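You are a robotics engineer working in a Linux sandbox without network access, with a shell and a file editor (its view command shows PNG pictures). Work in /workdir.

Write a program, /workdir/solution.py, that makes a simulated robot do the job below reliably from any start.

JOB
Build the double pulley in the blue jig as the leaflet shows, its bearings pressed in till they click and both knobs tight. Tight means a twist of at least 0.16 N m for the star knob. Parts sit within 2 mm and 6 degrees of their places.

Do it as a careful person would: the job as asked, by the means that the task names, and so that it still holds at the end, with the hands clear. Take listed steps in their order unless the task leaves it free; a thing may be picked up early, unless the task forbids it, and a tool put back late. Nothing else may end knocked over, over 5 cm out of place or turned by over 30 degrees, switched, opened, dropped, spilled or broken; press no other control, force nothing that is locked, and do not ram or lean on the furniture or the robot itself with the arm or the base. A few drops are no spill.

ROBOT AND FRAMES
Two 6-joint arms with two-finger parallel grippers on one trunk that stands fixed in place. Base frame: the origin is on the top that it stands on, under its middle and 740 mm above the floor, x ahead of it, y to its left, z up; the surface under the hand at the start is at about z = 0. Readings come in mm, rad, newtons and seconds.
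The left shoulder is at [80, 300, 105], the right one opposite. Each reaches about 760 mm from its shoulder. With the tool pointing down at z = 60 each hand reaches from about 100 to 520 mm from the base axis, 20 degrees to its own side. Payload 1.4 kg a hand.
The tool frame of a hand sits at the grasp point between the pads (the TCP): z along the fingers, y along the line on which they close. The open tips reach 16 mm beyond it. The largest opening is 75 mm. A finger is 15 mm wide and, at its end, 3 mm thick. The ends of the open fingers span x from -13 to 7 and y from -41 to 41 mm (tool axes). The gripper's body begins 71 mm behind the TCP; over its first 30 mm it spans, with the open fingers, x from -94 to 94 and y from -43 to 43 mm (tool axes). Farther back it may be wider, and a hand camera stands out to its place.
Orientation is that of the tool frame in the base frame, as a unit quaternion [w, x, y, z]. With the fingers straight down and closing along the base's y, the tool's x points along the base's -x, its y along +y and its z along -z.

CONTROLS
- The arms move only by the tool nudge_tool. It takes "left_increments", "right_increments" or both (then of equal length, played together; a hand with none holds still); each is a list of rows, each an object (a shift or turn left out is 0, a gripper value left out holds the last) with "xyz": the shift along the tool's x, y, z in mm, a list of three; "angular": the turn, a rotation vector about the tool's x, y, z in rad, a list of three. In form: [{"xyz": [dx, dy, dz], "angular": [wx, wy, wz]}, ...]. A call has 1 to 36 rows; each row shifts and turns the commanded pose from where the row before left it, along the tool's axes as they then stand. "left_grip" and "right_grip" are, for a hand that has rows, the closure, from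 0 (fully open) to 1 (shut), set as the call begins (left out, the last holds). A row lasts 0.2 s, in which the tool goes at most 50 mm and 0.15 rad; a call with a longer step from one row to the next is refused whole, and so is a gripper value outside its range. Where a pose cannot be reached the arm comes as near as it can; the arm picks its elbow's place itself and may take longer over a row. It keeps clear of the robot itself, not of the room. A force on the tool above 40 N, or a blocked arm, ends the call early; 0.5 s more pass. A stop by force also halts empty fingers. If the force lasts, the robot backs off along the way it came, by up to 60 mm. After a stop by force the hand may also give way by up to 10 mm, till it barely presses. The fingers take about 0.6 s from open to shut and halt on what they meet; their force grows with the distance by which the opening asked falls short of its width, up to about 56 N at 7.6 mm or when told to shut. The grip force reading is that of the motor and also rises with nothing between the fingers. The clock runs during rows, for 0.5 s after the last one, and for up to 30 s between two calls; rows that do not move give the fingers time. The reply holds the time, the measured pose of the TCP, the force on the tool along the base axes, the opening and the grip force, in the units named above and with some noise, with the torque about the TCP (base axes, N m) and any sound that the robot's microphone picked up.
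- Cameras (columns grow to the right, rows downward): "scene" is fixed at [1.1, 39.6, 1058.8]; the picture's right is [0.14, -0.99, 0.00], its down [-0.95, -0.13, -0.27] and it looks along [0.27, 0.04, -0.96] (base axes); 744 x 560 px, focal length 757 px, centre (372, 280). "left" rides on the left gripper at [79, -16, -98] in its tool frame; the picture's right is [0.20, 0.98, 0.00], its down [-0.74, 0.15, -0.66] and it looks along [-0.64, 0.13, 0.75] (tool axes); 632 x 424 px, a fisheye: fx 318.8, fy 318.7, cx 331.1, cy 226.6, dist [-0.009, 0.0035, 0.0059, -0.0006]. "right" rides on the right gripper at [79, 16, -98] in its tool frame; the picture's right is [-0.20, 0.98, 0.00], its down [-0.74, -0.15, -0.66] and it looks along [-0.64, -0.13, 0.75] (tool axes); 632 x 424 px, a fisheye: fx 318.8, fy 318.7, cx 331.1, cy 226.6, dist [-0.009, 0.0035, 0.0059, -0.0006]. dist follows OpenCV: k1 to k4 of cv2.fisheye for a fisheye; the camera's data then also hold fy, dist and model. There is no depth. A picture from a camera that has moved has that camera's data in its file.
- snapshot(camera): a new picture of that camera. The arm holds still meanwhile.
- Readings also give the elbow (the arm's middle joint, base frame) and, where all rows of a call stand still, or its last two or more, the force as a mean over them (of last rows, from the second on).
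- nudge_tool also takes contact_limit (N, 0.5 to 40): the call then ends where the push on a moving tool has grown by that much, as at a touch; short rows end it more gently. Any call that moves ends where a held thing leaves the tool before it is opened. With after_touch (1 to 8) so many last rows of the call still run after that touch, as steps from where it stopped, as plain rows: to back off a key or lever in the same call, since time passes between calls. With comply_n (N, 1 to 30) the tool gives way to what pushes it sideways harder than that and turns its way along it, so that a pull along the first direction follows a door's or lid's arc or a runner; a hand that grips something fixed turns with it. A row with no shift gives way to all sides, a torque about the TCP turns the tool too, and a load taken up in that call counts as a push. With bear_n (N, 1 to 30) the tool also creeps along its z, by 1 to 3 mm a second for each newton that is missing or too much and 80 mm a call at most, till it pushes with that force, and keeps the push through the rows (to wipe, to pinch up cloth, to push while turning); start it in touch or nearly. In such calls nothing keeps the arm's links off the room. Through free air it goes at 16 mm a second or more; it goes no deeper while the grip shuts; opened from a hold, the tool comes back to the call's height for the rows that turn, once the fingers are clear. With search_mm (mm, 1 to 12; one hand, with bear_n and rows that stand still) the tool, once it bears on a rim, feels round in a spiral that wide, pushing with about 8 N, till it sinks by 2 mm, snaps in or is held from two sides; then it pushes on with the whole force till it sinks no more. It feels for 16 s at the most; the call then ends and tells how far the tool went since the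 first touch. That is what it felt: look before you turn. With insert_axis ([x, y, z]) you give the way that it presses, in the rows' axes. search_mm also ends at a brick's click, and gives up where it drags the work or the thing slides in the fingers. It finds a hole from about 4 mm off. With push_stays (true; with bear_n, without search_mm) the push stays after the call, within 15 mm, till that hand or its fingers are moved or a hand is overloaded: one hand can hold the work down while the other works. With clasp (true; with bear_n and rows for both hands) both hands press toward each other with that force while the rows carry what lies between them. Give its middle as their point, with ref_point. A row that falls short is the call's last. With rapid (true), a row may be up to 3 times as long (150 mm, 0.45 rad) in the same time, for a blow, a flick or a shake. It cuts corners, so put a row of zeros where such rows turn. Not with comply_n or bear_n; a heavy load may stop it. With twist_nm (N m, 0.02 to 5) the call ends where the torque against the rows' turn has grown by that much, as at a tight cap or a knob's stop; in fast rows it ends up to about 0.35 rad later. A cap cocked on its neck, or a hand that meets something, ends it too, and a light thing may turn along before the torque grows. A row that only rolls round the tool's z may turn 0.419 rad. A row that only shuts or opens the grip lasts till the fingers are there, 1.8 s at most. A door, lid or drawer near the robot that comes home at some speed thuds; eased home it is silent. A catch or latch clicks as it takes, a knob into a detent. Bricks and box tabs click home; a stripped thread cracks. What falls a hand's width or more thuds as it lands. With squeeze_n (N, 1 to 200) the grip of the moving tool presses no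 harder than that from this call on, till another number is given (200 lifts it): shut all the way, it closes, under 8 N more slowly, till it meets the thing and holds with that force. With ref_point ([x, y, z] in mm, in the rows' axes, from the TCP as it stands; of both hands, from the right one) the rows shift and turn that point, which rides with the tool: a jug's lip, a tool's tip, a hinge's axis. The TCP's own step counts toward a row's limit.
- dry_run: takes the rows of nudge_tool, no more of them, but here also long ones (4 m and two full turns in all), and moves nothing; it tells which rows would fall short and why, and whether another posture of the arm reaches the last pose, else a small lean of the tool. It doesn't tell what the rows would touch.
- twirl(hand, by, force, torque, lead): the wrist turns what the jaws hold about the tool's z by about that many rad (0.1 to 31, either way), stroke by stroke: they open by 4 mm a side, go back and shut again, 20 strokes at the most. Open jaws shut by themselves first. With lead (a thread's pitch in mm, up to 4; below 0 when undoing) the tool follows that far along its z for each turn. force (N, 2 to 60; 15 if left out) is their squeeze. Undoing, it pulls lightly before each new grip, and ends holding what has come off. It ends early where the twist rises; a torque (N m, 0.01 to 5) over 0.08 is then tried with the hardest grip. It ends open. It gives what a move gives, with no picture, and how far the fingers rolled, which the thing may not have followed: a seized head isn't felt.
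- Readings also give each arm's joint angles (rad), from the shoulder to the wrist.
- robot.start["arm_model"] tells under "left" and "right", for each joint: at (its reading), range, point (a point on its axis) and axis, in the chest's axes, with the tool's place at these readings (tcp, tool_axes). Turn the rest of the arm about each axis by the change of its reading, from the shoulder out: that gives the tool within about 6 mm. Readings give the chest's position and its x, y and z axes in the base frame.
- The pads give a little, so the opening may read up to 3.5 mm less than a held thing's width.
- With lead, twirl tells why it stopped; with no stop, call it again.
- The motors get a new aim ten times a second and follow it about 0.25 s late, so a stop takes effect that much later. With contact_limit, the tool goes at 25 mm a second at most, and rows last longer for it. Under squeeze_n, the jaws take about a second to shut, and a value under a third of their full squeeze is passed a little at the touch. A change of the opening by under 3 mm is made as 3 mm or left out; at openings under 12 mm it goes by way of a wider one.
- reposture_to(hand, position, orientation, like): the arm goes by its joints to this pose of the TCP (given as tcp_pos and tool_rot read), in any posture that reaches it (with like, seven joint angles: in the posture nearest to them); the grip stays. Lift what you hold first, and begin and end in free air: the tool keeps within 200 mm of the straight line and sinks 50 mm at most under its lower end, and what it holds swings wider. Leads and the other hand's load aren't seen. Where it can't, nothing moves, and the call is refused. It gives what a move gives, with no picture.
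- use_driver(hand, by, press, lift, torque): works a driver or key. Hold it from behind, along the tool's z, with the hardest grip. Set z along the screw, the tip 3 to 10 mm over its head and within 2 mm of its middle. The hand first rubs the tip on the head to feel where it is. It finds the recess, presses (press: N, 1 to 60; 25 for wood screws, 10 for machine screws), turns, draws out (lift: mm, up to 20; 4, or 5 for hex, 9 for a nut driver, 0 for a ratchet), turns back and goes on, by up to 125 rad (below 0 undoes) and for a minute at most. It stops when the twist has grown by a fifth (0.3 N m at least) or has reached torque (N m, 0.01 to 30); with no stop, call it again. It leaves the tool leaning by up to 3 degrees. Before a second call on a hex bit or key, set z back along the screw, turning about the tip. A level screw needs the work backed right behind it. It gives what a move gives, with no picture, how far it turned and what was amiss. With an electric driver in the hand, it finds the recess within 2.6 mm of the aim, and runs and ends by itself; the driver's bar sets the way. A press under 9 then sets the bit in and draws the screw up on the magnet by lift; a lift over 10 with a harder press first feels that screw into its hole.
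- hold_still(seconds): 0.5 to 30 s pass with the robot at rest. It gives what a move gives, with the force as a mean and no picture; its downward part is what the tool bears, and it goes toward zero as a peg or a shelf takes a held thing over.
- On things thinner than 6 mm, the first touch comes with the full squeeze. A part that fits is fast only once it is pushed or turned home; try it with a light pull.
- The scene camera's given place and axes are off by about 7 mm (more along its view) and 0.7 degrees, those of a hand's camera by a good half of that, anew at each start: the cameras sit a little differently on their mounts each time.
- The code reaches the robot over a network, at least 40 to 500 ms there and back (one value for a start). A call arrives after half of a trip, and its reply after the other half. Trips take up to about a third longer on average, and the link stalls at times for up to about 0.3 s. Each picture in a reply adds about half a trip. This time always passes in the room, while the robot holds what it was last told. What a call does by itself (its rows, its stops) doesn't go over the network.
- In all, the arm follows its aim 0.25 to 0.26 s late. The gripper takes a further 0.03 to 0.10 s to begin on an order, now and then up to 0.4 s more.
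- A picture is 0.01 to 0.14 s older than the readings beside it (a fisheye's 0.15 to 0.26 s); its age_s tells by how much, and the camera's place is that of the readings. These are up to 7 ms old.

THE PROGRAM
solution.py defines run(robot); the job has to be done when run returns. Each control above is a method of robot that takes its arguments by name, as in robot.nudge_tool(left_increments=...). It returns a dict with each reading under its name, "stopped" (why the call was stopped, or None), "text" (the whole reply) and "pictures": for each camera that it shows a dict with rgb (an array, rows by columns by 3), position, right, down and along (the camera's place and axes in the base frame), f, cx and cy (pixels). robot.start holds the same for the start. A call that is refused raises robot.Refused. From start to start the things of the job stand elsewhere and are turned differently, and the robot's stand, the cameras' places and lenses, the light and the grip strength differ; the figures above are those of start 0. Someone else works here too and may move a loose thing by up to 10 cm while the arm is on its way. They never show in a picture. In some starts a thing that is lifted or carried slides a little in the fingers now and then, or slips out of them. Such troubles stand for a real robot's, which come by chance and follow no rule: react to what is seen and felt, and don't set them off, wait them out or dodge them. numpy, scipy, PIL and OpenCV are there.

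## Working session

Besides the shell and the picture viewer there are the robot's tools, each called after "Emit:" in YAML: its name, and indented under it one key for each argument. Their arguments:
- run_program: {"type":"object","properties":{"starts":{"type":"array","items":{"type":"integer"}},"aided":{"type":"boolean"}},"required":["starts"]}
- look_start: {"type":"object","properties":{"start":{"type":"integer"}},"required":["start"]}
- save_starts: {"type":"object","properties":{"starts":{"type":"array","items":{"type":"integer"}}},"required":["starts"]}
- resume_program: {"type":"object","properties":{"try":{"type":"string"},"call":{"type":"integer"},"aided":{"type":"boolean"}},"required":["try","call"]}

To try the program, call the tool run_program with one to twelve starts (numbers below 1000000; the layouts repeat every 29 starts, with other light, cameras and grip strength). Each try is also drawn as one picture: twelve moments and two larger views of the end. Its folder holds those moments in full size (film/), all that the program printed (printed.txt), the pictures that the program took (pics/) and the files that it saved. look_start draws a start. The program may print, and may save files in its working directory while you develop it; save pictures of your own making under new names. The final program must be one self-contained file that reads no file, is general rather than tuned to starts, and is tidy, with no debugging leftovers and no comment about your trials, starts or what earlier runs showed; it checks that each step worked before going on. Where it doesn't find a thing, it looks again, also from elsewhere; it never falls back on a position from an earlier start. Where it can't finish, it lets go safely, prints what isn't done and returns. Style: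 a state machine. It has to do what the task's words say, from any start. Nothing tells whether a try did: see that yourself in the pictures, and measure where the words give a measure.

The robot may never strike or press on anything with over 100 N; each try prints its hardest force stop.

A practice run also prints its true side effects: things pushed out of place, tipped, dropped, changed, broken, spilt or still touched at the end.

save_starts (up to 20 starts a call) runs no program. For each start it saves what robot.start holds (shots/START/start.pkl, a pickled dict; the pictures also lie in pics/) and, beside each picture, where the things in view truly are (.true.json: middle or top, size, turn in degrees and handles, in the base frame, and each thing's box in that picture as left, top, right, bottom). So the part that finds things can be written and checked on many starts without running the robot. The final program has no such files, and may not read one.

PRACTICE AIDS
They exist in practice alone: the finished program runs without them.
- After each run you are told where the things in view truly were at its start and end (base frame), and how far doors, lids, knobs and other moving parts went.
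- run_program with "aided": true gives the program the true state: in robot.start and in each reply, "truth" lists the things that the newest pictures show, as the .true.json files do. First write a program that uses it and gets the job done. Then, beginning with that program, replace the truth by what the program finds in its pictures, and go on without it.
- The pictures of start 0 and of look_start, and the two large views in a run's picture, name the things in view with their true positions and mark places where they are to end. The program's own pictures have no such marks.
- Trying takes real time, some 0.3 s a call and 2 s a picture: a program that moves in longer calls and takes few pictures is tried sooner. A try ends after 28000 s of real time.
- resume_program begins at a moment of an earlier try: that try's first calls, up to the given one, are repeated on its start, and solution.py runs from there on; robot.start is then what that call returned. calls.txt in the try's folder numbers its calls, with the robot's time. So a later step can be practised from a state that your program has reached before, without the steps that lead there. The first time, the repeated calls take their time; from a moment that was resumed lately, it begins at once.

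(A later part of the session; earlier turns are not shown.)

```bash
cd /workdir; cat src/10_geometry.py src/40_model.py src/45_arm.py
```

```text
from types import SimpleNamespace

import numpy as np
import cv2
from scipy.spatial import ConvexHull
from scipy.spatial.transform import Rotation

# ----------------------------------------------------------------------------
# Poses and kinematics. Lengths are in mm, angles in rad, poses are 4 x 4.
# ----------------------------------------------------------------------------

SIDES = {'left': 1.0, 'right': -1.0}
DOWN = np.diag([-1.0, 1.0, -1.0])
UP = np.array([0.0, 0.0, 1.0])
JOINT_LOW = np.array([-2.5, -1.536, -1.536, -3.1, -1.536, -2.059])
JOINT_HIGH = np.array([2.5, 2.059, 1.483, -0.035, 1.536, 2.059])
LINKS = np.array([[20, 0, 0], [0, 0, 264], [245, 0, 60], [0, 0, -74], [0, 0, 0], [-44, 0, -166.3]])
AXES = (2, 1, 1, 1, 0, 2)


def spin(axis, angle):
    """Rotation matrices about a coordinate axis, for one angle or many."""
    c, s = np.cos(angle), np.sin(angle)
    i, j = (axis + 1) % 3, (axis + 2) % 3
    rot = np.zeros(np.shape(angle) + (3, 3))
    rot[..., axis, axis] = 1.0
    rot[..., i, i] = rot[..., j, j] = c
    rot[..., j, i], rot[..., i, j] = s, -s
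    return rot


def from_rotvec(vec):
    return Rotation.from_rotvec(vec).as_matrix()


def to_rotvec(rot):
    return Rotation.from_matrix(rot).as_rotvec()


def pose(place=(0.0, 0.0, 0.0), rot=np.eye(3)):
    place, rot = np.asarray(place, float), np.asarray(rot, float)
    out = np.zeros(np.broadcast_shapes(place.shape[:-1], rot.shape[:-2]) + (4, 4))
    out[..., :3, :3], out[..., :3, 3], out[..., 3, 3] = rot, place, 1.0
    return out


def flat_pose(x, y, yaw=0.0, z=0.0):
    return pose((x, y, z), spin(2, yaw))


def small_pose(six):
    """The pose for a shift and a rotation vector."""
    return pose(six[:3], from_rotvec(six[3:]))


def shifted(frame, by):
    return pose(frame[..., :3, 3] + by, frame[..., :3, :3])


def inverse(frame):
    return np.linalg.inv(frame)


def apply(frame, points):
    """Points in a frame (or in each of many frames), in its parent's axes."""
    place = frame[:3, 3] if frame.ndim == 2 else frame[..., None, :3, 3]
    return np.asarray(points, float) @ np.swapaxes(frame[..., :3, :3], -1, -2) + place


def yaw_of(frame):
    return np.arctan2(frame[1, 0], frame[0, 0])


def tool_rot(yaw, pitch=0.0):
    """Fingers down, closing level; pitch leans them away from the camera."""
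    return spin(2, yaw) @ spin(1, -np.asarray(pitch)) @ DOWN


def wrap(angle, period=2 * np.pi):
    return (angle + period / 2) % period - period / 2


def norm(vec):
    return np.linalg.norm(vec, axis=-1)


def mesh(*ranges):
    return [grid.ravel() for grid in np.meshgrid(*ranges, indexing='ij')]


def ramp(x, low, high):
    return np.clip((x - low) / (high - low), 0.0, 1.0)


def shoulder(side):
    return np.array([60.0, 300.0 * SIDES[side], 105.0])


def chain(side, joints):
    """The joints' places and axes, and the tool's pose, by the arm's drawing."""
    joints = np.asarray(joints, float)
    place, rot = shoulder(side) + 0 * joints[..., :3], np.eye(3)
    places, axes = [], []
    for k, axis in enumerate(AXES):
        rot = rot @ spin(axis, joints[..., k])
        places.append(place)
        axes.append(rot[..., axis])
        place = place + rot @ LINKS[k]
    return np.stack(places, -2), np.stack(axes, -2), pose(place, rot @ DOWN)


def forward(side, joints):
    return chain(side, joints)[2]


def backward(side, tool):
    """The joint angles for tool poses; NaN where the arm is too short."""
    rot = tool[..., :3, :3] @ DOWN
    wrist = tool[..., :3, 3] - rot @ LINKS[5] - shoulder(side)
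    swing = np.arctan2(wrist[..., 1], wrist[..., 0])
    rest = spin(2, -swing) @ rot
    lean = np.arcsin(np.clip(-rest[..., 1, 2], -1, 1))
    slope = np.arctan2(rest[..., 0, 2], rest[..., 2, 2])
    roll = np.arctan2(rest[..., 1, 0], rest[..., 1, 1])
    out = np.hypot(wrist[..., 0], wrist[..., 1]) - 20 + 74 * np.sin(slope)
    high = wrist[..., 2] + 74 * np.cos(slope)
    upper, lower, span = 264.0, np.hypot(245, 60), np.hypot(out, high)
    cosine = (upper ** 2 + span ** 2 - lower ** 2) / (2 * upper * span)
    lift = np.arctan2(out, high) - np.arccos(np.where(np.abs(cosine) < 1, cosine, np.nan))
    fore = np.arctan2(60, 245) - np.arctan2(high - upper * np.cos(lift), out - upper * np.sin(lift))
    return np.stack([swing, lift, fore - lift, slope - fore, lean, roll], -1)


def joint_room(joints):
    """How far the joints are from their ends; below 0 out of reach."""
    room = np.minimum(joints - JOINT_LOW, JOINT_HIGH - joints)
    room[..., 2] = np.minimum(room[..., 2], joints[..., 2] + 1.1)
    return np.nan_to_num(room.min(-1), nan=-1.0)


def finger_points(opening):
    """Points on the fingers, in the tool's frame."""
    profile = ((16, -6.4, 2.8), (4, -16, 5), (-11, -29, 7.6), (-24, -41, 13), (-37, -52, 18), (-55, -52, 25))
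    return np.array([(x, sign * (opening / 2 + y), z) for sign in (-1, 1) for z, far, thick in profile
                     for x in np.linspace(6.4, far, 3) for y in (0, thick)])


def body_gap(side, joints, opening):
    """How far a hand keeps from the robot's post and its foot, and from the arms' bases and upper arms."""
    def beyond(*excess):
        excess = np.stack(excess, -1)
        return norm(np.maximum(excess, 0)) + np.minimum(excess.max(-1), 0)

    places, _, tool = chain(side, joints)
    slides = [(x, sign * (opening / 2 + 17), -67, 12) for x in (-8, -83) for sign in (-1, 1)]
    balls = np.vstack([np.pad(finger_points(opening)[1::2], ((0, 0), (0, 1))), slides,
                       (84, -18 * SIDES[side], -118, 16), (-44, 0, -75, 50), (0, 0, -117, 34), (-44, 0, -166, 35)])
    centres = apply(tool, balls[:, :3])
    x, y, z = centres[..., 0], np.abs(centres[..., 1]), centres[..., 2]
    upper = places[..., 2:3, :] - places[..., 1:2, :]
    share = np.clip(((centres - places[..., 1:2, :]) * upper).sum(-1) / norm(upper) ** 2, 0, 1)
    gaps = (np.hypot(x + 5, y) - 22, beyond(np.hypot(x, y) - 47, z - 76),
            beyond(np.abs(x - 64) - 34, np.abs(y - 300) - 110, z - 59),
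            beyond(np.hypot(x - 58, y - 300) - 45, z - 127), norm(centres[..., :2] - shoulder(side)[:2] * [1, -1]) - 50,
            norm(centres - places[..., 1:2, :] - share[..., None] * upper) - 48)
    return np.nan_to_num((np.min(gaps, 0) - balls[:, 3]).min(-1))


def gravity_torques(side, joints):
    """Roughly what the arm's weight puts on each joint, in N m."""
    places, axes, tool = chain(side, joints)
    at = [places[..., k, :] for k in range(6)]
    masses = ((1.2, (at[1] + at[2]) / 2, 1), (1.0, (at[2] + at[3]) / 2, 2), (0.45, at[3], 2),
              (0.4, at[4], 3), (0.8, at[5] + 60 * tool[..., :3, 2], 5))
    torques = np.zeros(np.shape(joints))
    for mass, centre, last in masses:
        torque = (np.cross(centre[..., None, :] - places, -9.81e-3 * mass * UP) * axes).sum(-1)
        torques[..., :last + 1] += torque[..., :last + 1]
    return torques


def least_squares(residuals, guess, rounds=6, robust=None):
    """Gauss-Newton; with robust, residuals far over that size count little."""
    x = np.array(guess, float)
    for _ in range(rounds):
        now = residuals(x)
        slopes = np.stack([(residuals(x + step) - now) / 1e-4 for step in 1e-4 * np.eye(len(x))], 1)
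        weights = 1 / (1 + (now / robust) ** 2) if robust is not None else np.ones(len(now))
        weighted = slopes * weights[:, None]
        x = x - np.linalg.solve(weighted.T @ slopes + 1e-9 * np.eye(len(x)), weighted.T @ now)
    return x


# ----------------------------------------------------------------------------
# Where a hand truly is, learnt from pictures of the jig.
# ----------------------------------------------------------------------------

class ArmModel:
    """The hand's true pose for read joint angles: offsets, sag and play of the joints, and the arm's seat."""

    SPREAD = np.concatenate([np.radians([4, 3, 3, 3, 3, 3]), np.radians([0.05, 0.08, 0.5, 1.2]), np.radians([0.06, 0.08]),
                             [25, 25, 1.5], [1.0, 1.0, 1.0], np.radians([0.4, 0.4, 0.4])])
    USUAL = np.concatenate([np.zeros(6), np.radians([0, 0, 0.75, 2.2]), np.radians([0.1, 0.03]), np.zeros(9)])
    LINK_BALLS = ((1, 0.35, 42), (1, 0.68, 42), (1, 1.0, 48), (2, 0.33, 48), (2, 0.66, 40), (2, 1.0, 42), (3, 1.0, 42))
    HAND_BALLS = np.array([(0, 0, -130, 42), (-44, 0, -78, 55), (84, 0, -112, 34), (30, 0, -95, 36), (-10, 0, -20, 40)])
    RADII = np.array([ball[-1] for ball in (*LINK_BALLS, *HAND_BALLS)])

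    def __init__(self, side, mount):
        self.side, self.mount = side, mount
        self.terms = self.USUAL.copy()
        self.sights = []

    def errors(self, joints, play, terms):
        errors = terms[:6] + 0 * joints
        errors[..., 1:5] += terms[6:10] * gravity_torques(self.side, joints)[..., 1:5]
        errors[..., [0, 5]] -= terms[10:12] * np.asarray(play)
        return errors

    def hand(self, joints, play=(0, 0), terms=None):
        terms = self.terms if terms is None else terms
        tool = forward(self.side, joints + self.errors(joints, play, terms))
        return shifted(tool, terms[12:15]) @ small_pose(terms[15:])

    def joints(self, hand, play=(0, 0)):
        """The joint readings at which the hand is truly at these poses."""
        true = backward(self.side, shifted(hand @ inverse(small_pose(self.terms[15:])), -self.terms[12:15]))
        return true - self.errors(true - self.errors(true, play, self.terms), play, self.terms)

    def balls(self, joints):
        """The middles of balls that cover the arm and its hand."""
        places, _, tool = chain(self.side, joints + self.errors(joints, (0, 0), self.terms))
        links = np.stack([(1 - share) * places[..., k, :] + share * places[..., k + 1, :] for k, share, _ in self.LINK_BALLS], -2)
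        return np.concatenate([links, apply(tool, self.HAND_BALLS[:, :3])], -2) + self.terms[12:15]

    def nearness(self, joints, other):
        """For joint angles: 0 if the arm keeps well clear of the other arm's balls, over 6 if it would touch them."""
        gaps = norm(self.balls(joints)[..., None, :] - other) - self.RADII[:, None] - self.RADII
        gap = np.nan_to_num(gaps.min((-1, -2)))
        return 6 * ramp(-gap, -50, -15) + 1.5 * ramp(-gap, -85, -50)

    def fit(self, sights):
        """The terms that explain these sights best, after the misfit that they leave."""
        joints, play, corners, seen = (np.array(column) for column in zip(*sights))
        seen = seen / norm(seen)[..., None]

        def residuals(x):
            cameras = self.hand(joints, play, self.USUAL + x * self.SPREAD) @ self.mount
            local = apply(inverse(cameras), corners)
            return np.concatenate([(local / norm(local)[..., None] - seen).ravel() / 0.003, x])

        robust = np.concatenate([np.full(seen.size, 3.0), np.full(len(self.SPREAD), 30.0)])
        x = least_squares(residuals, (self.terms - self.USUAL) / self.SPREAD, 4, robust if len(seen) > 3 else None)
        return residuals(x).std(), self.USUAL + x * self.SPREAD

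    def learn(self, picture, corners, seen):
        """Adds a picture in which points with known places were seen at these places in the camera's frame.

        Where the sights disagree, the one that fits least is left out."""
        self.sights.append((picture.joints, picture.play, corners, seen))
        misfit, self.terms = self.fit(self.sights)
        if misfit > 0.8 and len(self.sights) > 6:
            fits = [self.fit(self.sights[:k] + self.sights[k + 1:]) for k in range(len(self.sights))]
            misfit, self.terms = min(fits, key=lambda fit: fit[0])
        self.misfit = misfit  # dev


# ----------------------------------------------------------------------------
# An arm: moves to true poses, grips and looks.
# ----------------------------------------------------------------------------

FULL_OPENING = 75.0
TIP_POINT = np.array([0.0, 0.0, TIP])


class Setback(Exception):
    """A step did not work."""


def turn_between(first, second):
    return np.arccos(np.clip(((first[..., :3, :3] * second[..., :3, :3]).sum((-1, -2)) - 1) / 2, -1, 1))


class Arm:
    def __init__(self, robot, side):
        self.robot, self.side = robot, side
        self.joints, self.play, self.clicks = None, np.zeros(2), 0
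        self.read(robot.start)
        self.aim = self.tool
        self.model = ArmModel(side, inverse(self.tool) @ Picture(robot.start['pictures'][side]).pose)
        self.load = None

    def read(self, reply):
        w, x, y, z = reply[self.side + '_tool_rot']
        self.tool = pose(reply[self.side + '_tcp_pos'], Rotation.from_quat([x, y, z, w]).as_matrix())
        self.opening = reply[self.side + '_gripper_width']
        self.force = np.array(reply[self.side + '_wrist_force'])
        self.torque = np.array(reply[self.side + '_ft_torque'])
        self.stopped = reply['stopped']
        sounds = [line for line in reply['text'].splitlines() if line.startswith('heard')]
        self.clicks += any('snap' in sound or 'click' in sound for sound in sounds)
        self.passes(backward(self.side, self.tool))

    def passes(self, joints):
        """Keeps track of the side on which the first and the last joint have taken up their play."""
        if self.joints is not None:
            self.play = np.clip(self.play + (joints - self.joints)[[0, 5]] / 0.0018, -1, 1)
        self.joints = joints

    @property
    def hand(self):
        return self.model.hand(self.joints, self.play)

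    def room(self, hands):
        return joint_room(self.model.joints(hands))

    def within_reach(self, hands):
        """These poses, leaning away from the shoulder about the fingertips as far as the joints need it."""
        tips = apply(hands, TIP_POINT[None])[..., 0, :]
        outward = (tips - shoulder(self.side)) * [1, 1, 0]
        axis = np.cross(outward / norm(outward)[..., None], UP)
        result, room = hands.copy(), self.room(hands)
        for lean in np.arange(0.04, 1.0, 0.04):
            if np.all(room > 0.05):
                break
            rot = from_rotvec(lean * axis) @ hands[..., :3, :3]
            leaning = pose(tips - TIP * rot[..., 2], rot)
            better = (room <= 0.05) & (self.room(leaning) > room)
            result = np.where(better[..., None, None], leaning, result)
            room = self.room(result)
        return result

    def send(self, path, opening=None, onward=False, wait=0, **options):
        """Runs through joint angles after wait still rows, from where the arm is or, if onward, from its last aim."""
        path = np.reshape(path, (-1, 6))
        if not np.isfinite(path).all():
            raise Setback('out of the %s arm\'s reach' % self.side)
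        tools = np.concatenate([(self.aim if onward else self.tool)[None], forward(self.side, path)])
        rows = [{}] * wait + [{'xyz': step[:3, 3].tolist(), 'angular': to_rotvec(step[:3, :3]).tolist()}
                              for step in inverse(tools[:-1]) @ tools[1:]]
        if opening is not None:
            options[self.side + '_grip'] = float(np.clip(1 - opening / FULL_OPENING, 0, 1))
        for first in range(0, len(rows), 36):
            reply = self.robot.nudge_tool(**{self.side + '_increments': rows[first:first + 36]}, **options)
            if reply['stopped'] or 'would meet' in reply['text']:
                break
        for joints in path[:-1] if len(path) > 3 and not reply['stopped'] else ():
            self.passes(joints)
        self.read(reply)
        self.aim = self.tool if self.stopped or 'would meet' in reply['text'] else tools[-1]
        if self.load is not None and opening is None and not self.holds():
            raise Setback('the %s slipped out of the %s hand' % (self.load.kind.name, self.side))
        if 'would meet' in reply['text']:
            raise Setback('the robot\'s own body is in the %s arm\'s way' % self.side)

    def holds(self):
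        return self.load is not None and self.opening > 0.6 * self.load.kind.width

    def glide(self, waypoints, opening=None):
        """Goes through free air by way of these joint angles, starting and ending gently."""
        corners = np.vstack([self.joints, waypoints])
        if not np.isfinite(corners).all():
            raise Setback('out of the %s arm\'s reach' % self.side)
        dense = np.vstack([np.linspace(a, b, 20, endpoint=False) for a, b in zip(corners, corners[1:])] + [corners[-1]])
        tools = forward(self.side, dense)
        effort = np.max([norm(np.diff(tools[:, :3, 3], axis=0)) / 36, turn_between(tools[:-1], tools[1:]) / 0.115,
                         np.abs(np.diff(dense, axis=0)).max(1) / 0.14], 0)
        spent = np.concatenate([[0], np.cumsum(effort + 1e-6)])
        shares = np.cumsum([0.5] + [1.0] * int(spent[-1]) + [0.5, 0.2])
        path = np.stack([np.interp(shares / shares[-1] * spent[-1], spent, column) for column in dense.T], 1)
        self.send(path, opening)
        if not self.stopped and norm(self.tool[:3, 3] - self.aim[:3, 3]) > 14:
            note('glide off', self.tool[:3, 3] - self.aim[:3, 3])
            self.send(np.linspace(self.joints, path[-1], 4)[1:])
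        if self.stopped:
            raise Setback('the %s arm was stopped on its way' % self.side)

    def line(self, target, step, start=None):
        """Joint angles along the straight line to a true pose, at most step apart."""
        start = self.hand if start is None else start
        turn, shift = to_rotvec(start[:3, :3].T @ target[:3, :3]), target[:3, 3] - start[:3, 3]
        count = int(np.ceil(max(norm(shift) / step, norm(turn) / 0.11, 0.5)))
        shares = np.arange(1, count + 1)[:, None] / count
        hands = pose(start[:3, 3] + shares * shift, start[:3, :3] @ from_rotvec(shares * turn))
        moves = (self.model.joints(target, self.play) - self.joints)[[0, 5]]
        path = self.model.joints(hands, np.where(np.abs(moves) > 0.0006, np.sign(moves), self.play))
        if joint_room(path).min() < min(-0.02, joint_room(self.joints) - 0.05):
            raise Setback('out of the %s arm\'s reach' % self.side)
        return path

    def miss(self, target):
        """Where the fingertips are, from where a pose has them."""
        return apply(self.hand, TIP_POINT) - apply(target, TIP_POINT)

    def move(self, target, aside=2.0, high=3.0, step=10.0, tries=4, opening=None):
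        """Goes straight through free air to a true pose, and corrects till it is that near."""
        for _ in range(tries):
            miss = self.miss(target)
            if opening is None and norm(miss[:2]) + 8 * turn_between(self.hand, target) < aside and abs(miss[2]) < high:
                break
            self.send(self.line(target, step), opening)
            opening = None
            if self.stopped:
                raise Setback('the %s arm was stopped on its way' % self.side)

    @property
    def aimed(self):
        return self.model.hand(backward(self.side, self.aim), self.play)

    def push(self, target, step=4.0, **options):
        """Shifts the aim straight to a true pose; what is in the way bears the soft joints' force."""
        self.send(self.line(target, step, self.aimed), onward=True, **options)

    def sink(self, target, stride=3.2):
        """Lowers the hand to a pose in strides and stops where something bears it; True if it does."""
        height = self.aimed[2, 3] - target[2, 3]
        for height in np.linspace(height, 0, max(int(np.ceil(height / stride)), 1) + 1)[1:]:
            before = self.hand[2, 3]
            self.push(shifted(target, height * UP), stride / 2)
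            if self.stopped or (self.lag() > 2.4 and before - self.hand[2, 3] < 0.5 * stride):
                return True
        return False

    def lag(self):
        return self.hand[2, 3] - self.aimed[2, 3]

    def ease(self, lift=0.0):
        """Takes the push off what the hand bears on."""
        self.push(shifted(self.aimed, (self.lag() + lift) * UP))

    def set_jaws(self, opening):
        self.send([], opening, True, 1)

    def look(self):
        picture = Picture(self.robot.snapshot(camera=self.side)['pictures'][self.side])
        picture.joints, picture.play, picture.opening = self.joints, self.play, self.opening
        return self.place_picture(picture)

    def place_picture(self, picture):
        """Sets a picture's pose and hidden part by what is known of the arm by now."""
        picture.pose = self.model.hand(picture.joints, picture.play) @ self.model.mount
        picture.hidden[:] = 0
        hide_fingers(picture, self.model.mount, picture.opening)
        return picture

    def find_fingers(self, pictures):
        """Finds the camera's true seat on the hand from pictures of the open fingers."""
        for picture in pictures:
            picture.hidden[:] = 0
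        fits = [fit_fingers(picture, self.model.mount, picture.opening) for picture in pictures]
        shifts = [fit.x for fit in fits if fit.share > max(0.45, 0.8 * max(other.share for other in fits))]
        if not shifts:
            raise Setback('the %s fingers do not show' % self.side)
        self.model.mount = pose(-np.median(shifts, 0)) @ self.model.mount

    def tucked(self, swing, roll=0.0, radius=230.0):
        """A high pose near the shoulder; swing and roll count outward from straight ahead."""
        swing, roll = SIDES[self.side] * np.asarray(swing), SIDES[self.side] * np.asarray(roll)
        place = np.stack([radius * np.cos(swing), radius * np.sin(swing), 55 + 0 * swing], -1) + shoulder(self.side)
        return pose(place, tool_rot(swing + roll))
```

```bash
cd /workdir; cat src/60_survey.py src/70_plan.py
```

```text
# ----------------------------------------------------------------------------
# The workplace: both arms, their ways through the room, and looking round.
# ----------------------------------------------------------------------------

TRAVEL_HEIGHT = 88.0


class Workplace:
    def __init__(self, robot):
        self.robot, self.room = robot, Room(Picture(robot.start['pictures']['scene']))
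        self.arms = [Arm(robot, side) for side in SIDES]
        self.parked = set()
        self.clear_views = {}

    def other(self, arm):
        return self.arms[1 - self.arms.index(arm)]

    @staticmethod
    def points(arm):
        """Points on a hand and on what it holds."""
        points = hand_points(arm.opening)
        return points if arm.load is None else np.vstack([points, apply(arm.load.pose, arm.load.kind.underside())])

    def crowding(self, arm, hands, heights, opening=None):
        """For poses of a hand, as it is or empty with this opening: 0 if they are well clear, over 6 if they would touch."""
        points, opening = (self.points(arm), arm.opening) if opening is None else (hand_points(opening), opening)
        gap = body_gap(arm.side, arm.model.joints(hands), opening)
        return self.room.crowding(heights, hands, points) + 7 * ramp(-gap, -3, 6) + 1.8 * ramp(-gap, -24, -3)

    @staticmethod
    def passable(arm, hands):
        """Poses on the way up or down, leaning as the joints need it and shifted as the robot's own body needs it."""
        hands = arm.within_reach(hands)
        shifts = np.vstack([ring(radius, 0.0, 12) for radius in (0, 8, 16, 30, 45, 65)])[11:]
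        choices = shifted(hands[..., None, :, :], shifts)
        joints, height = arm.model.joints(choices), apply(hands, TIP_POINT[None])[..., 2]
        cost = (np.maximum(20 - body_gap(arm.side, joints, arm.opening), 0) + 0.2 * norm(shifts)
                + 100 * (joint_room(joints) < 0.03) + 100 * (norm(shifts) > np.maximum(height - 30, 0)))
        return shifted(hands, shifts[cost.argmin(-1)])

    def fly(self, arm, target, opening=None):
        """Takes a hand to a high pose by the clearest of several ways."""
        self.parked.discard(arm.side)
        start, end = arm.joints, arm.model.joints(target)
        if joint_room(end) < -0.02:
            raise Setback('out of the %s arm\'s reach' % arm.side)
        near = arm.model.joints(arm.tucked(0.0))
        raised = arm.model.joints(arm.within_reach(shifted(arm.model.hand((start + end) / 2), 45 * UP)))
        drawn_in = [np.concatenate([joints[:1], near[1:5], joints[5:]]) for joints in (start, end, (start + end) / 2)]
        ways = [[end], [raised, end], [drawn_in[2], end], [drawn_in[0], drawn_in[1], end]]
        heights, points, other, costs = self.room.heights(), self.points(arm), self.other(arm), []
        for rank, way in enumerate(ways):
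            corners = np.vstack([start] + way)
            joints = np.vstack([np.linspace(a, b, 24) for a, b in zip(corners, corners[1:])])
            hands = arm.model.hand(joints)
            lowest = apply(hands, points)[..., 2].min(-1)
            dip = max(0.0, min(lowest[0], lowest[-1], 70.0) - 6 - lowest.min())
            reachable = joint_room(np.array(way)).min() > -0.02
            crowding = self.crowding(arm, hands, heights, opening) + arm.model.nearness(joints, other.model.balls(other.joints))
            costs.append(crowding.max() + 0.05 * dip + 0.08 * rank if reachable else np.inf)
        note('fly', arm.side, np.array(costs))
        arm.glide(ways[int(np.argmin(costs))], opening)

    def above(self, arm, hand, overhang=0.0):
        """The pose at travelling height over a pose of the hand."""
        tips = apply(hand, TIP_POINT[None])[..., 0, 2]
        return self.passable(arm, shifted(hand, np.maximum(TRAVEL_HEIGHT + overhang - tips, 0)[..., None] * UP))

    def rise(self, arm):
        """Lifts a hand straight up to travelling height, leaning only where it must."""
        hand = arm.hand
        lowest = apply(hand, self.points(arm))[:, 2].min()
        if lowest < TRAVEL_HEIGHT - 12:
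            lifts = np.linspace(0, TRAVEL_HEIGHT - 5 - lowest, 8)[1:]
            arm.glide(arm.model.joints(self.passable(arm, shifted(hand, lifts[:, None] * UP))))

    def rests(self, arm, heights):
        """Poses in which a hand can wait, and what each costs."""
        swing, roll, radius = mesh(np.arange(0.0, 1.7, 0.15), (0.0, 0.7), (190, 215, 330, 420))
        hands = arm.within_reach(arm.tucked(swing, roll, radius))
        return hands, self.crowding(arm, hands, heights) + 0.3 * np.abs(swing - 0.3) + 0.1 * roll + np.abs(radius - 215) / 700

    def park(self, arm, busy=None):
        """Rests a hand clear of the room, and of the joint angles at which the other arm will be busy."""
        other = self.other(arm)

        def nearness(joints):
            return other.model.nearness(other.joints if busy is None else busy, arm.model.balls(joints)).max()

        if arm.side in self.parked and nearness(arm.joints) == 0:
            return
        hands, costs = self.rests(arm, self.room.heights())
        costs += [2 * nearness(joints) for joints in arm.model.joints(hands)]
        if arm.side not in self.parked or 2 * nearness(arm.joints) > costs.min():
            self.rise(arm)
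            self.fly(arm, hands[costs.argmin()])
            self.parked.add(arm.side)

    def go_over(self, arm, target, opening=None):
        """Gets the other hand out of the way and takes this one up and over to a high pose."""
        self.rise(arm)
        ends = arm.model.joints(shifted(target, -np.linspace(0, TRAVEL_HEIGHT, 3)[:, None] * UP))
        busy = np.vstack([np.linspace(arm.joints, ends[0], 6), ends, arm.joints])
        self.park(self.other(arm), busy[np.isfinite(busy).all(1)])
        self.fly(arm, target, opening)

    def hindrance(self, arm, hands, heights):
        """For poses of a hand: how near the other arm is at the least, wherever it waits."""
        other, joints = self.other(arm), arm.model.joints(hands)
        rests, costs = self.rests(other, heights)
        rests = rests[costs < costs.min() + 1]
        farthest = {(rests[:, :2, 3] @ (ahead, aside * SIDES[other.side])).argmax()
                    for ahead, aside in ((1, 0.1), (0, 1), (-1, 0.1))}
        return np.min([arm.model.nearness(joints, other.model.balls(other.model.joints(rests[k]))) for k in farthest], 0)

    def shows(self, arm, hands, points):
        """For poses of the open hand, which points its camera would show."""
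        picture, view = self.clear_views[arm.side]
        local = apply(inverse(hands @ arm.model.mount), points)
        return picture.sample(view, picture.project_local(local)) > 0.9

    def free(self, arm, hands):
        """Those of the poses that the open hand reaches with room to spare."""
        hands, heights = hands[arm.room(hands) > 0.06], self.room.heights()
        return hands[self.crowding(arm, hands, heights, FULL_OPENING) + self.hindrance(arm, hands, heights) < 0.09]

    def sight_jig(self, arm, picture, known):
        """Learns the arm's errors from the jig, if the picture shows all its sides."""
        fit = fit_jig(picture, self.room.jig, 8, 0.04, (20, 12, 7, 4)) if known else None
        if fit is None or fit.sides.min() < 6 or fit.sides.sum() < 55:
            fit = find_jig(picture)
        if fit is not None:
            if self.room.jig is None:
                yaw = wrap(yaw_of(fit.pose), np.pi)
                self.room.jig = flat_pose(*fit.pose[:2, 3], yaw)
            corners = np.roll(JIG_CORNERS, 2 * (fit.pose[:2, 0] @ self.room.jig[:2, 0] < 0), 0)
            arm.model.learn(picture, apply(self.room.jig, JIG_CORNERS), apply(fit.local, corners))

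    def first_look(self, arm):
        """Looks round from near the shoulder, till the fingers and the jig are found."""
        pictures = []
        for count, (swing, roll) in enumerate(((0.1, 0), (-0.5, 0), (-0.95, -0.2), (-0.75, -0.8), (-0.2, -0.5),
                                               (-1.2, 0.3), (-0.7, 0.5), (-1.1, -0.7)), 1):
            self.go_over(arm, arm.within_reach(arm.tucked(swing, roll)), FULL_OPENING)
            pictures.append(arm.look())
            if count == 3:
                arm.find_fingers(pictures)
                view = arm.place_picture(pictures[0]).open_view()
                self.clear_views[arm.side] = pictures[0], cv2.erode(view, np.ones((21, 21)), borderValue=0)
            for picture in pictures if count == 3 else pictures[3:][-1:]:
                self.sight_jig(arm, arm.place_picture(picture), False)
            if len(arm.model.sights) >= 2 or (arm.model.sights and count >= 5):
                return [arm.place_picture(picture) for picture in pictures]
        raise Setback('the %s hand does not see the jig' % arm.side)

    def learn_arm(self, arm):
        """Looks at the jig in postures as unlike as possible."""
        yaw, pitch, height, back, aside = mesh(np.arange(-2.6, 2.7, 0.2), (-0.15, 0.05, 0.25, 0.45), (100, 130, 160),
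                                               (-40, -10, 20, 50, 90, 140), (-40, 0, 40))
        offsets = np.stack([-back - 170 * np.tan(pitch), aside, height], -1)
        hands = self.free(arm, pose(self.room.jig[:3, 3] + (spin(2, yaw) @ offsets[..., None])[..., 0], tool_rot(yaw, pitch)))
        rim = np.vstack([np.linspace(a, b, 6) for a, b in zip(JIG_CORNERS, np.roll(JIG_CORNERS, 1, 0))])
        shown = self.shows(arm, hands, apply(self.room.jig, rim)).reshape(-1, 4, 6).sum(-1)
        hands = hands[(shown.min(1) >= 3) & (shown.sum(1) >= 20)]

        def traits(joints):
            return np.concatenate([joints * [2, 2, 2, 2, 3, 1], gravity_torques(arm.side, joints)[..., 3:5] * 1.5], -1)

        choices, taken, pictures = traits(arm.model.joints(hands)), [sight[0] for sight in arm.model.sights], []
        picks = []
        for _ in range(min(6, len(hands))):
            picks.append(norm(choices[:, None] - traits(np.array(taken))).min(1).argmax())
            taken.append(arm.model.joints(hands[picks[-1]]))
        for pick in sorted(picks, key=lambda pick: choices[pick, 5] * SIDES[arm.side]):
            self.go_over(arm, arm.within_reach(hands[pick]))
            pictures.append(arm.look())
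            self.sight_jig(arm, pictures[-1], True)
        note('learnt', arm.side, len(hands), arm.model.misfit, np.degrees(arm.model.terms[:12]), arm.model.terms[12:18])
        if len(arm.model.sights) < 4:
            raise Setback('the %s hand saw too little of the jig' % arm.side)
        return pictures

    def survey(self):
        """Finds the jig and the leaflet, learns both arms' errors, and notes the parts seen on the way."""
        seen = []
        for arm in self.arms:
            pictures = self.first_look(arm)
            for picture in pictures:
                plan = self.room.add_ground(picture)
            self.room.find_leaflet(plan)
            seen += [(arm, picture) for picture in pictures + self.learn_arm(arm)]
            self.room.shoulders[arm.side] = shoulder(arm.side)[:2] + arm.model.terms[12:14]
        self.room.forget_ground()
        for arm, picture in seen:
            plan = self.room.add_ground(arm.place_picture(picture))
        self.room.find_leaflet(plan)
        note('jig', self.room.jig[:2, 3], yaw_of(self.room.jig), 'leaflet', self.room.leaflet[:2, 3], yaw_of(self.room.leaflet))
        for _, picture in seen:
            self.room.add_parts(picture)

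    def search(self, kinds):
        """Takes one more picture: where parts of these kinds may be, or where the table is least searched."""
        room, best = self.room, (0.0, None, None)
        cells = np.dstack([room.cells, 10 + 0 * room.seen])[::5, ::5].reshape(-1, 3)
        reach = np.min([norm(cells[:, :2] - place) for place in room.shoulders.values()], 0)
        worth = (0.25 ** room.searched * (room.seen < 0.5) + 0.25 ** room.searched * (room.seen >= 0.5)
                 * cv2.dilate(room.bare / (room.seen + 0.01), np.ones((9, 9))))[::5, ::5].ravel()
        worth *= (reach > 90) * ramp(-reach, -850, -450) * (cells[:, 0] > 0) * ~room.on_leaflet(cells)
        hints = room.hints(Picture(self.robot.snapshot(camera='scene')['pictures']['scene']), kinds)
        worth *= 1 + 20 * np.any([norm(cells[:, :2] - hint) < 40 for hint in hints], 0)
        cells, worth = cells[worth > 1e-4 * worth.max()], worth[worth > 1e-4 * worth.max()]
        for arm in self.arms:
            swing, roll, radius = mesh(np.arange(-1.6, 1.3, 0.2), np.arange(-1.8, 1.9, 0.6), (190, 250, 310, 370, 430, 500, 560))
            hands = self.free(arm, arm.within_reach(arm.tucked(swing, roll, radius)))
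            hands = hands[hands[:, 1, 3] * SIDES[arm.side] > -60]
            eyes = (hands @ arm.model.mount)[:, None, :3, 3]
            close = norm(cells[:, :2] - eyes[..., :2]) < np.minimum(250, 1.15 * eyes[..., 2])
            gains = (self.shows(arm, hands, cells) * close) @ worth * (0.6 if arm.side in self.parked else 1.0)
            if len(gains) and gains.max() > best[0]:
                best = gains.max(), arm, hands[gains.argmax()]
        _, arm, hand = best
        if arm is None:
            raise Setback('nowhere left to look')
        self.go_over(arm, hand, FULL_OPENING)
        picture = arm.look()
        room.add_ground(picture)
        room.drop_ghosts(picture)
        room.add_parts(picture)


# ----------------------------------------------------------------------------
# The leaflet's steps, and which hand takes what in which grip.
# ----------------------------------------------------------------------------

BOLT_TOP, WHEEL_TOP = 61.0, 38.4
YAWS = np.radians(np.arange(0, 360, 6))
PITCHES = np.array([-0.7, -0.6, -0.45, -0.3, -0.15, 0.0, 0.1, 0.2, 0.3, 0.4, 0.5, 0.6, 0.7, 0.8])
TIPPINGS = np.arange(-1.3, 1.31, 0.04)
STROKE = np.radians(216)


def turned(yaws):
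    return pose(rot=spin(2, yaws))


class Seat:
    """A part's place in the jig: its axles, its underside's level, and the levels at which it can catch on the way."""

    def __init__(self, kind, axles, level, catches):
        self.kind, self.axles, self.level, self.catches = kind, axles, level, catches
        self.turns = YAWS[::{BOLT: 10, PLATE: 60}.get(kind, 1)]
        self.name = kind.name + {(0,): ' on the left', (1,): ' on the right'}.get(axles, '')

    def pose(self, level):
        """In the jig's frame; the plates lie across both axles, their round ends to the right."""
        return flat_pose(*AXLES[list(self.axles), :2].mean(0), -np.pi / 2 * (self.kind is PLATE), level)


def leaflet_steps():
    steps = ((BOLT, 10.0, 16.4), (PLATE, 16.4, BOLT_TOP), (BUSH, 19.4, BOLT_TOP), (WHEEL, 22.4, BOLT_TOP, 28.4),
             (BEARING, 28.5, BOLT_TOP), (SPACER, 38.5, BOLT_TOP), (PLATE, 46.5, BOLT_TOP), (WASHER, 49.5, BOLT_TOP),
             (KNOB, 52.5, BOLT_TOP))
    return [[Seat(kind, axles, level, catches) for axles in ([(0, 1)] if kind is PLATE else [(0,), (1,)])]
            for kind, level, *catches in steps]


class Move:
    """A hand's grip on a loose part, for a seat; with relay, the part first goes to a better place on the table."""

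    def __init__(self, cost, arm, thing, grip, seat, relay):
        self.cost, self.arm, self.thing, self.grip, self.seat, self.relay = cost, arm, thing, grip, seat, relay


class Planner(Workplace):
    WORTH_TIPPING = 5.0
    DRAG_OPENING = 10.0

    def __init__(self, robot):
        super().__init__(robot)
        self.failed_grips = []

    def strain(self, arm, hands, lift, heights, opening):
        """The cost of coming straight down by lift to these poses of a hand."""
        shape, hands = hands.shape[:-2], hands.reshape(-1, 4, 4)
        room = np.minimum(arm.room(hands), arm.room(shifted(hands, lift * UP)))
        cost = np.where(room > 0.04, 0.6 * ramp(-room, -0.2, -0.04), np.inf)
        able = np.isfinite(cost)
        ends = np.array([hands[able], shifted(hands[able], lift * UP)])
        cost[able] += (self.crowding(arm, ends, heights, opening) + self.hindrance(arm, ends, heights)).max(0)
        return cost.reshape(shape)

    @staticmethod
    def grips(kind):
        """All grips on a kind of part by pitch and yaw, and what each costs of itself."""
        pitch, yaw = np.meshgrid(PITCHES, YAWS, indexing='ij')
        fits = np.round(np.degrees(yaw)) % kind.grip_turn == 0
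        cost = 5 * pitch ** 2 + 0.3 * (pitch < 0) + np.where(fits, 0, np.inf)
        return kind.grip(yaw, pitch), cost

    def pick_costs(self, arm, thing, grips):
        """The cost of taking a part up in these grips; those like one that has failed there cost more."""
        hands, kind = thing.pose @ grips, thing.kind
        cost = self.strain(arm, hands, 30 + max(kind.tip_level, 0), self.room.heights(thing), kind.gape)
        for side, failed in self.failed_grips:
            if side == arm.side:
                cost += 1.5 * ramp(-turn_between(hands, failed), -0.8, 0) * (norm(hands[..., :3, 3] - failed[:3, 3]) < 25)
        return cost

    def seat_strain(self, arm, seat, grips):
        """The cost of putting a part on in these grips, turned as its seat is."""
        lift = seat.catches[0] - seat.level + (36 if seat.kind is BOLT else 10)
        return self.strain(arm, self.room.jig @ seat.pose(seat.level) @ grips, lift,
                           self.room.heights(open_axles=seat.axles), seat.kind.width + 10)

    def seat_costs(self, arm, seat, grips):
        """For grips by pitch and yaw, the cost of putting the part on with its best turn."""
        cost = self.seat_strain(arm, seat, grips)
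        cost[PITCHES < (-0.35 if seat.kind is PLATE else 0)] = np.inf
        if seat.kind is KNOB:
            stroke = np.isfinite(cost).sum(1, keepdims=True) * YAWS[1]
            cost = np.where((PITCHES[:, None] == 0) & (stroke >= STROKE / 1.5), cost + 3 * ramp(-stroke, -STROKE, 0), np.inf)
        return np.min([np.roll(cost, shift, 1) for shift in range(0, len(YAWS), len(YAWS) // len(seat.turns))], 0)

    @staticmethod
    def tipping(kind, held):
        """For a tipped part at these poses in the hand, by pitch: how low the hand can go, and the cost of letting go."""
        hands, points = pose(rot=tool_rot(0.0, TIPPINGS)), hand_points(kind.width + 12)
        parts = hands @ held[..., None, :, :]
        touch = -apply(parts, kind.underside())[..., 2].min(-1)
        height = np.maximum(touch, (np.where(points[:, 2] < -60, 10, 1) - apply(hands, points)[..., 2]).max(-1))
        tilt = np.arccos(np.clip((parts @ kind.lie)[..., 2, 2], -1, 1))
        return height, 20 * np.maximum(tilt - kind.rights_within, 0) + tilt + (height - touch) / (2 + 20 * kind.rights_within)

    def onward_costs(self, arm, kind, seat):
        """For all grips on a part, the cost of what follows: putting it on, or tipping it upright."""
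        if kind.tilt:
            cost = self.tipping(kind, inverse(self.grips(kind)[0]))[1].min(-1)
            return np.where(cost < self.WORTH_TIPPING, cost, np.inf)
        return self.seat_costs(arm, seat, self.grips(kind)[0])

    def best_move(self, seats):
        """The cheapest way, if any, to fill one of the seats, bearing in mind the other; a fallen part goes first."""
        things, best = self.room.surest(seats[0].kind), {}
        onward = {(arm, kind, seat): self.onward_costs(arm, kind, seat)
                  for arm in self.arms for kind in {thing.kind for thing in things} for seat in seats}
        for thing in things:
            grips, own = self.grips(thing.kind)
            detour = (12 if thing.kind.tilt else 2.5) + 4 * thing.relays
            for arm in self.arms:
                picking = own + self.pick_costs(arm, thing, grips)
                for seat in seats:
                    for relay, cost in ((False, picking + onward[arm, thing.kind, seat]), (True, picking + detour)):
                        if cost.min() < best.get((thing, seat), Move(np.inf, *[None] * 5)).cost:
                            best[thing, seat] = Move(cost.min(), arm, thing, grips.reshape(-1, 4, 4)[cost.argmin()], seat, relay)

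        def in_all(move):
            rest = [other.cost for other in best.values() if other.thing is not move.thing and other.seat is not move.seat]
            return 1.01 * move.cost + min(rest, default=0.0) - 20 * (move.thing.kind not in KINDS)

        return min(best.values(), key=in_all, default=None)

    def hemmed_in(self, move):
        """Whether a fallen part lies against, or under, other things so that it cannot be gripped and lifted."""
        thing = move.thing
        if thing.kind in KINDS or thing.pose[2, 3] > 12:
            return False
        leans = thing.kind.tip_level < 0 and abs((thing.pose @ move.grip)[2, 1]) > 0.12
        return leans or max(self.pick_costs(move.arm, thing, move.grip), self.room.overhang(thing)) > 4.5

    def freeing_shift(self, thing, heights):
        """The shift over the table after which a part can best be gripped."""
        kind, shifts = thing.kind, np.vstack([ring(length, 0.0, 16) for length in (25, 50, 80)])
        parts = shifted(flat_pose(*thing.pose[:2, 3], yaw_of(thing.pose)), shifts * np.linspace(0.25, 1, 4)[:, None, None])
        rubs = self.room.crowding(heights, parts[..., None, :, :] @ pose(kind.underside()), np.zeros((1, 3)))
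        grips, own = (table[np.isin(PITCHES, (0, 0.4)), ::6] for table in self.grips(kind))
        picks = [own + self.strain(arm, parts[-1, :, None, None] @ grips, 30, heights, kind.gape) for arm in self.arms]
        new_rubs = np.maximum(rubs - np.minimum.accumulate(rubs), 0).max((0, 2))
        costs = np.min(picks, (0, 2, 3)) + new_rubs + rubs[-1].max(-1) / 2 + rubs.mean((0, 2)) + norm(shifts) / 50
        return shifts[costs.argmin()]

    def way_out(self, thing):
        """For a part that is hemmed in: a hand, its pose with the fingertips on top of the part, and a shift that frees it."""
        heights, kind = self.room.heights(thing), thing.kind
        shift = self.freeing_shift(thing, heights)
        yaw, pitch = mesh(YAWS[::3], (0.0, 0.3, 0.6))
        rot = tool_rot(yaw, pitch)
        hands = pose(apply(thing.pose, kind.height * UP) - TIP * rot[..., 2], rot)
        costs = np.array([self.strain(arm, np.array([hands, shifted(hands, shift)]), 25, heights, self.DRAG_OPENING).max(0)
                          + pitch + 0.05 * turn_between(hands, arm.hand) + 0.3 * (arm.side in self.parked) for arm in self.arms])
        if not np.isfinite(costs.min()):
            raise Setback('no hand reaches the ' + kind.name)
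        index, choice = np.unravel_index(costs.argmin(), costs.shape)
        note('way out', shift, costs.min(), pitch[choice])
        return self.arms[index], hands[choice], shift

    def spots(self, kind, heights, near):
        """Poses on the bare table, by place and turn, and what each place costs."""
        clear = self.room.bare_cells() & ~heights.any(0)
        space = cv2.distanceTransform(clear.astype(np.uint8), cv2.DIST_L2, 5)[::5, ::5].ravel() * Room.CELL - kind.radius
        cells = self.room.cells[::5, ::5].reshape(-1, 2)
        cost = np.where(space > 0, norm(cells - near[:2]) / 400 + 1.5 * ramp(-space, -45, 0), np.inf)
        chosen = np.argsort(cost)[:160]
        return pose(np.column_stack([cells[chosen], 0 * chosen]))[:, None] @ turned(YAWS[::4]), cost[chosen, None]

    def free_spot(self, arm, seat):
        """The pose on the table for the held part from which it will best get on."""
        kind, heights, onward = arm.load.kind, self.room.heights(), np.inf
        spots, cost = self.spots(kind, heights, (self.room.jig @ seat.pose(0))[:3, 3])
        grips, own = self.grips(kind)
        for other in self.arms:
            costs = own + self.onward_costs(other, kind, seat)
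            for column in (0, len(YAWS) // 2):
                row = costs[:, column].argmin()
                picking = self.strain(other, spots @ grips[row, column], 25, heights, kind.gape)
                onward = np.minimum(onward, costs[row, column] + picking)
        if kind.grip_turn < 180:
            onward = np.sort(onward, 1)[:, 4:5]
        cost = cost + np.minimum(onward, 12) + self.strain(arm, spots @ inverse(arm.load.pose), 25, heights, kind.gape)
        if not np.isfinite(cost.min()):
            raise Setback('no free place for the ' + kind.name)
        note('spot', cost.min(), spots.reshape(-1, 4, 4)[cost.argmin(), :2, 3])
        return spots.reshape(-1, 4, 4)[cost.argmin()]

    def tipping_pose(self, arm):
        """The pose of the hand at which the tipped part that it holds is best let go."""
        kind, heights = arm.load.kind, self.room.heights()
        height, own = self.tipping(kind, arm.load.pose)
        chosen = np.argsort(own)[:2]
        spots, cost = self.spots(kind, heights, (self.room.jig[:3, 3] + shoulder(arm.side)) / 2)
        hands = spots[:, :, None] @ pose(height[chosen, None] * UP, tool_rot(0.0, TIPPINGS[chosen]))
        cost = cost[..., None] + own[chosen] + self.strain(arm, hands, 30, heights, kind.gape)
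        if not np.isfinite(cost.min()):
            raise Setback('no free place for the ' + kind.name)
        note('tip', cost.min(), TIPPINGS[chosen], own[chosen], hands.reshape(-1, 4, 4)[cost.argmin(), :3, 3])
        return hands.reshape(-1, 4, 4)[cost.argmin()]
```

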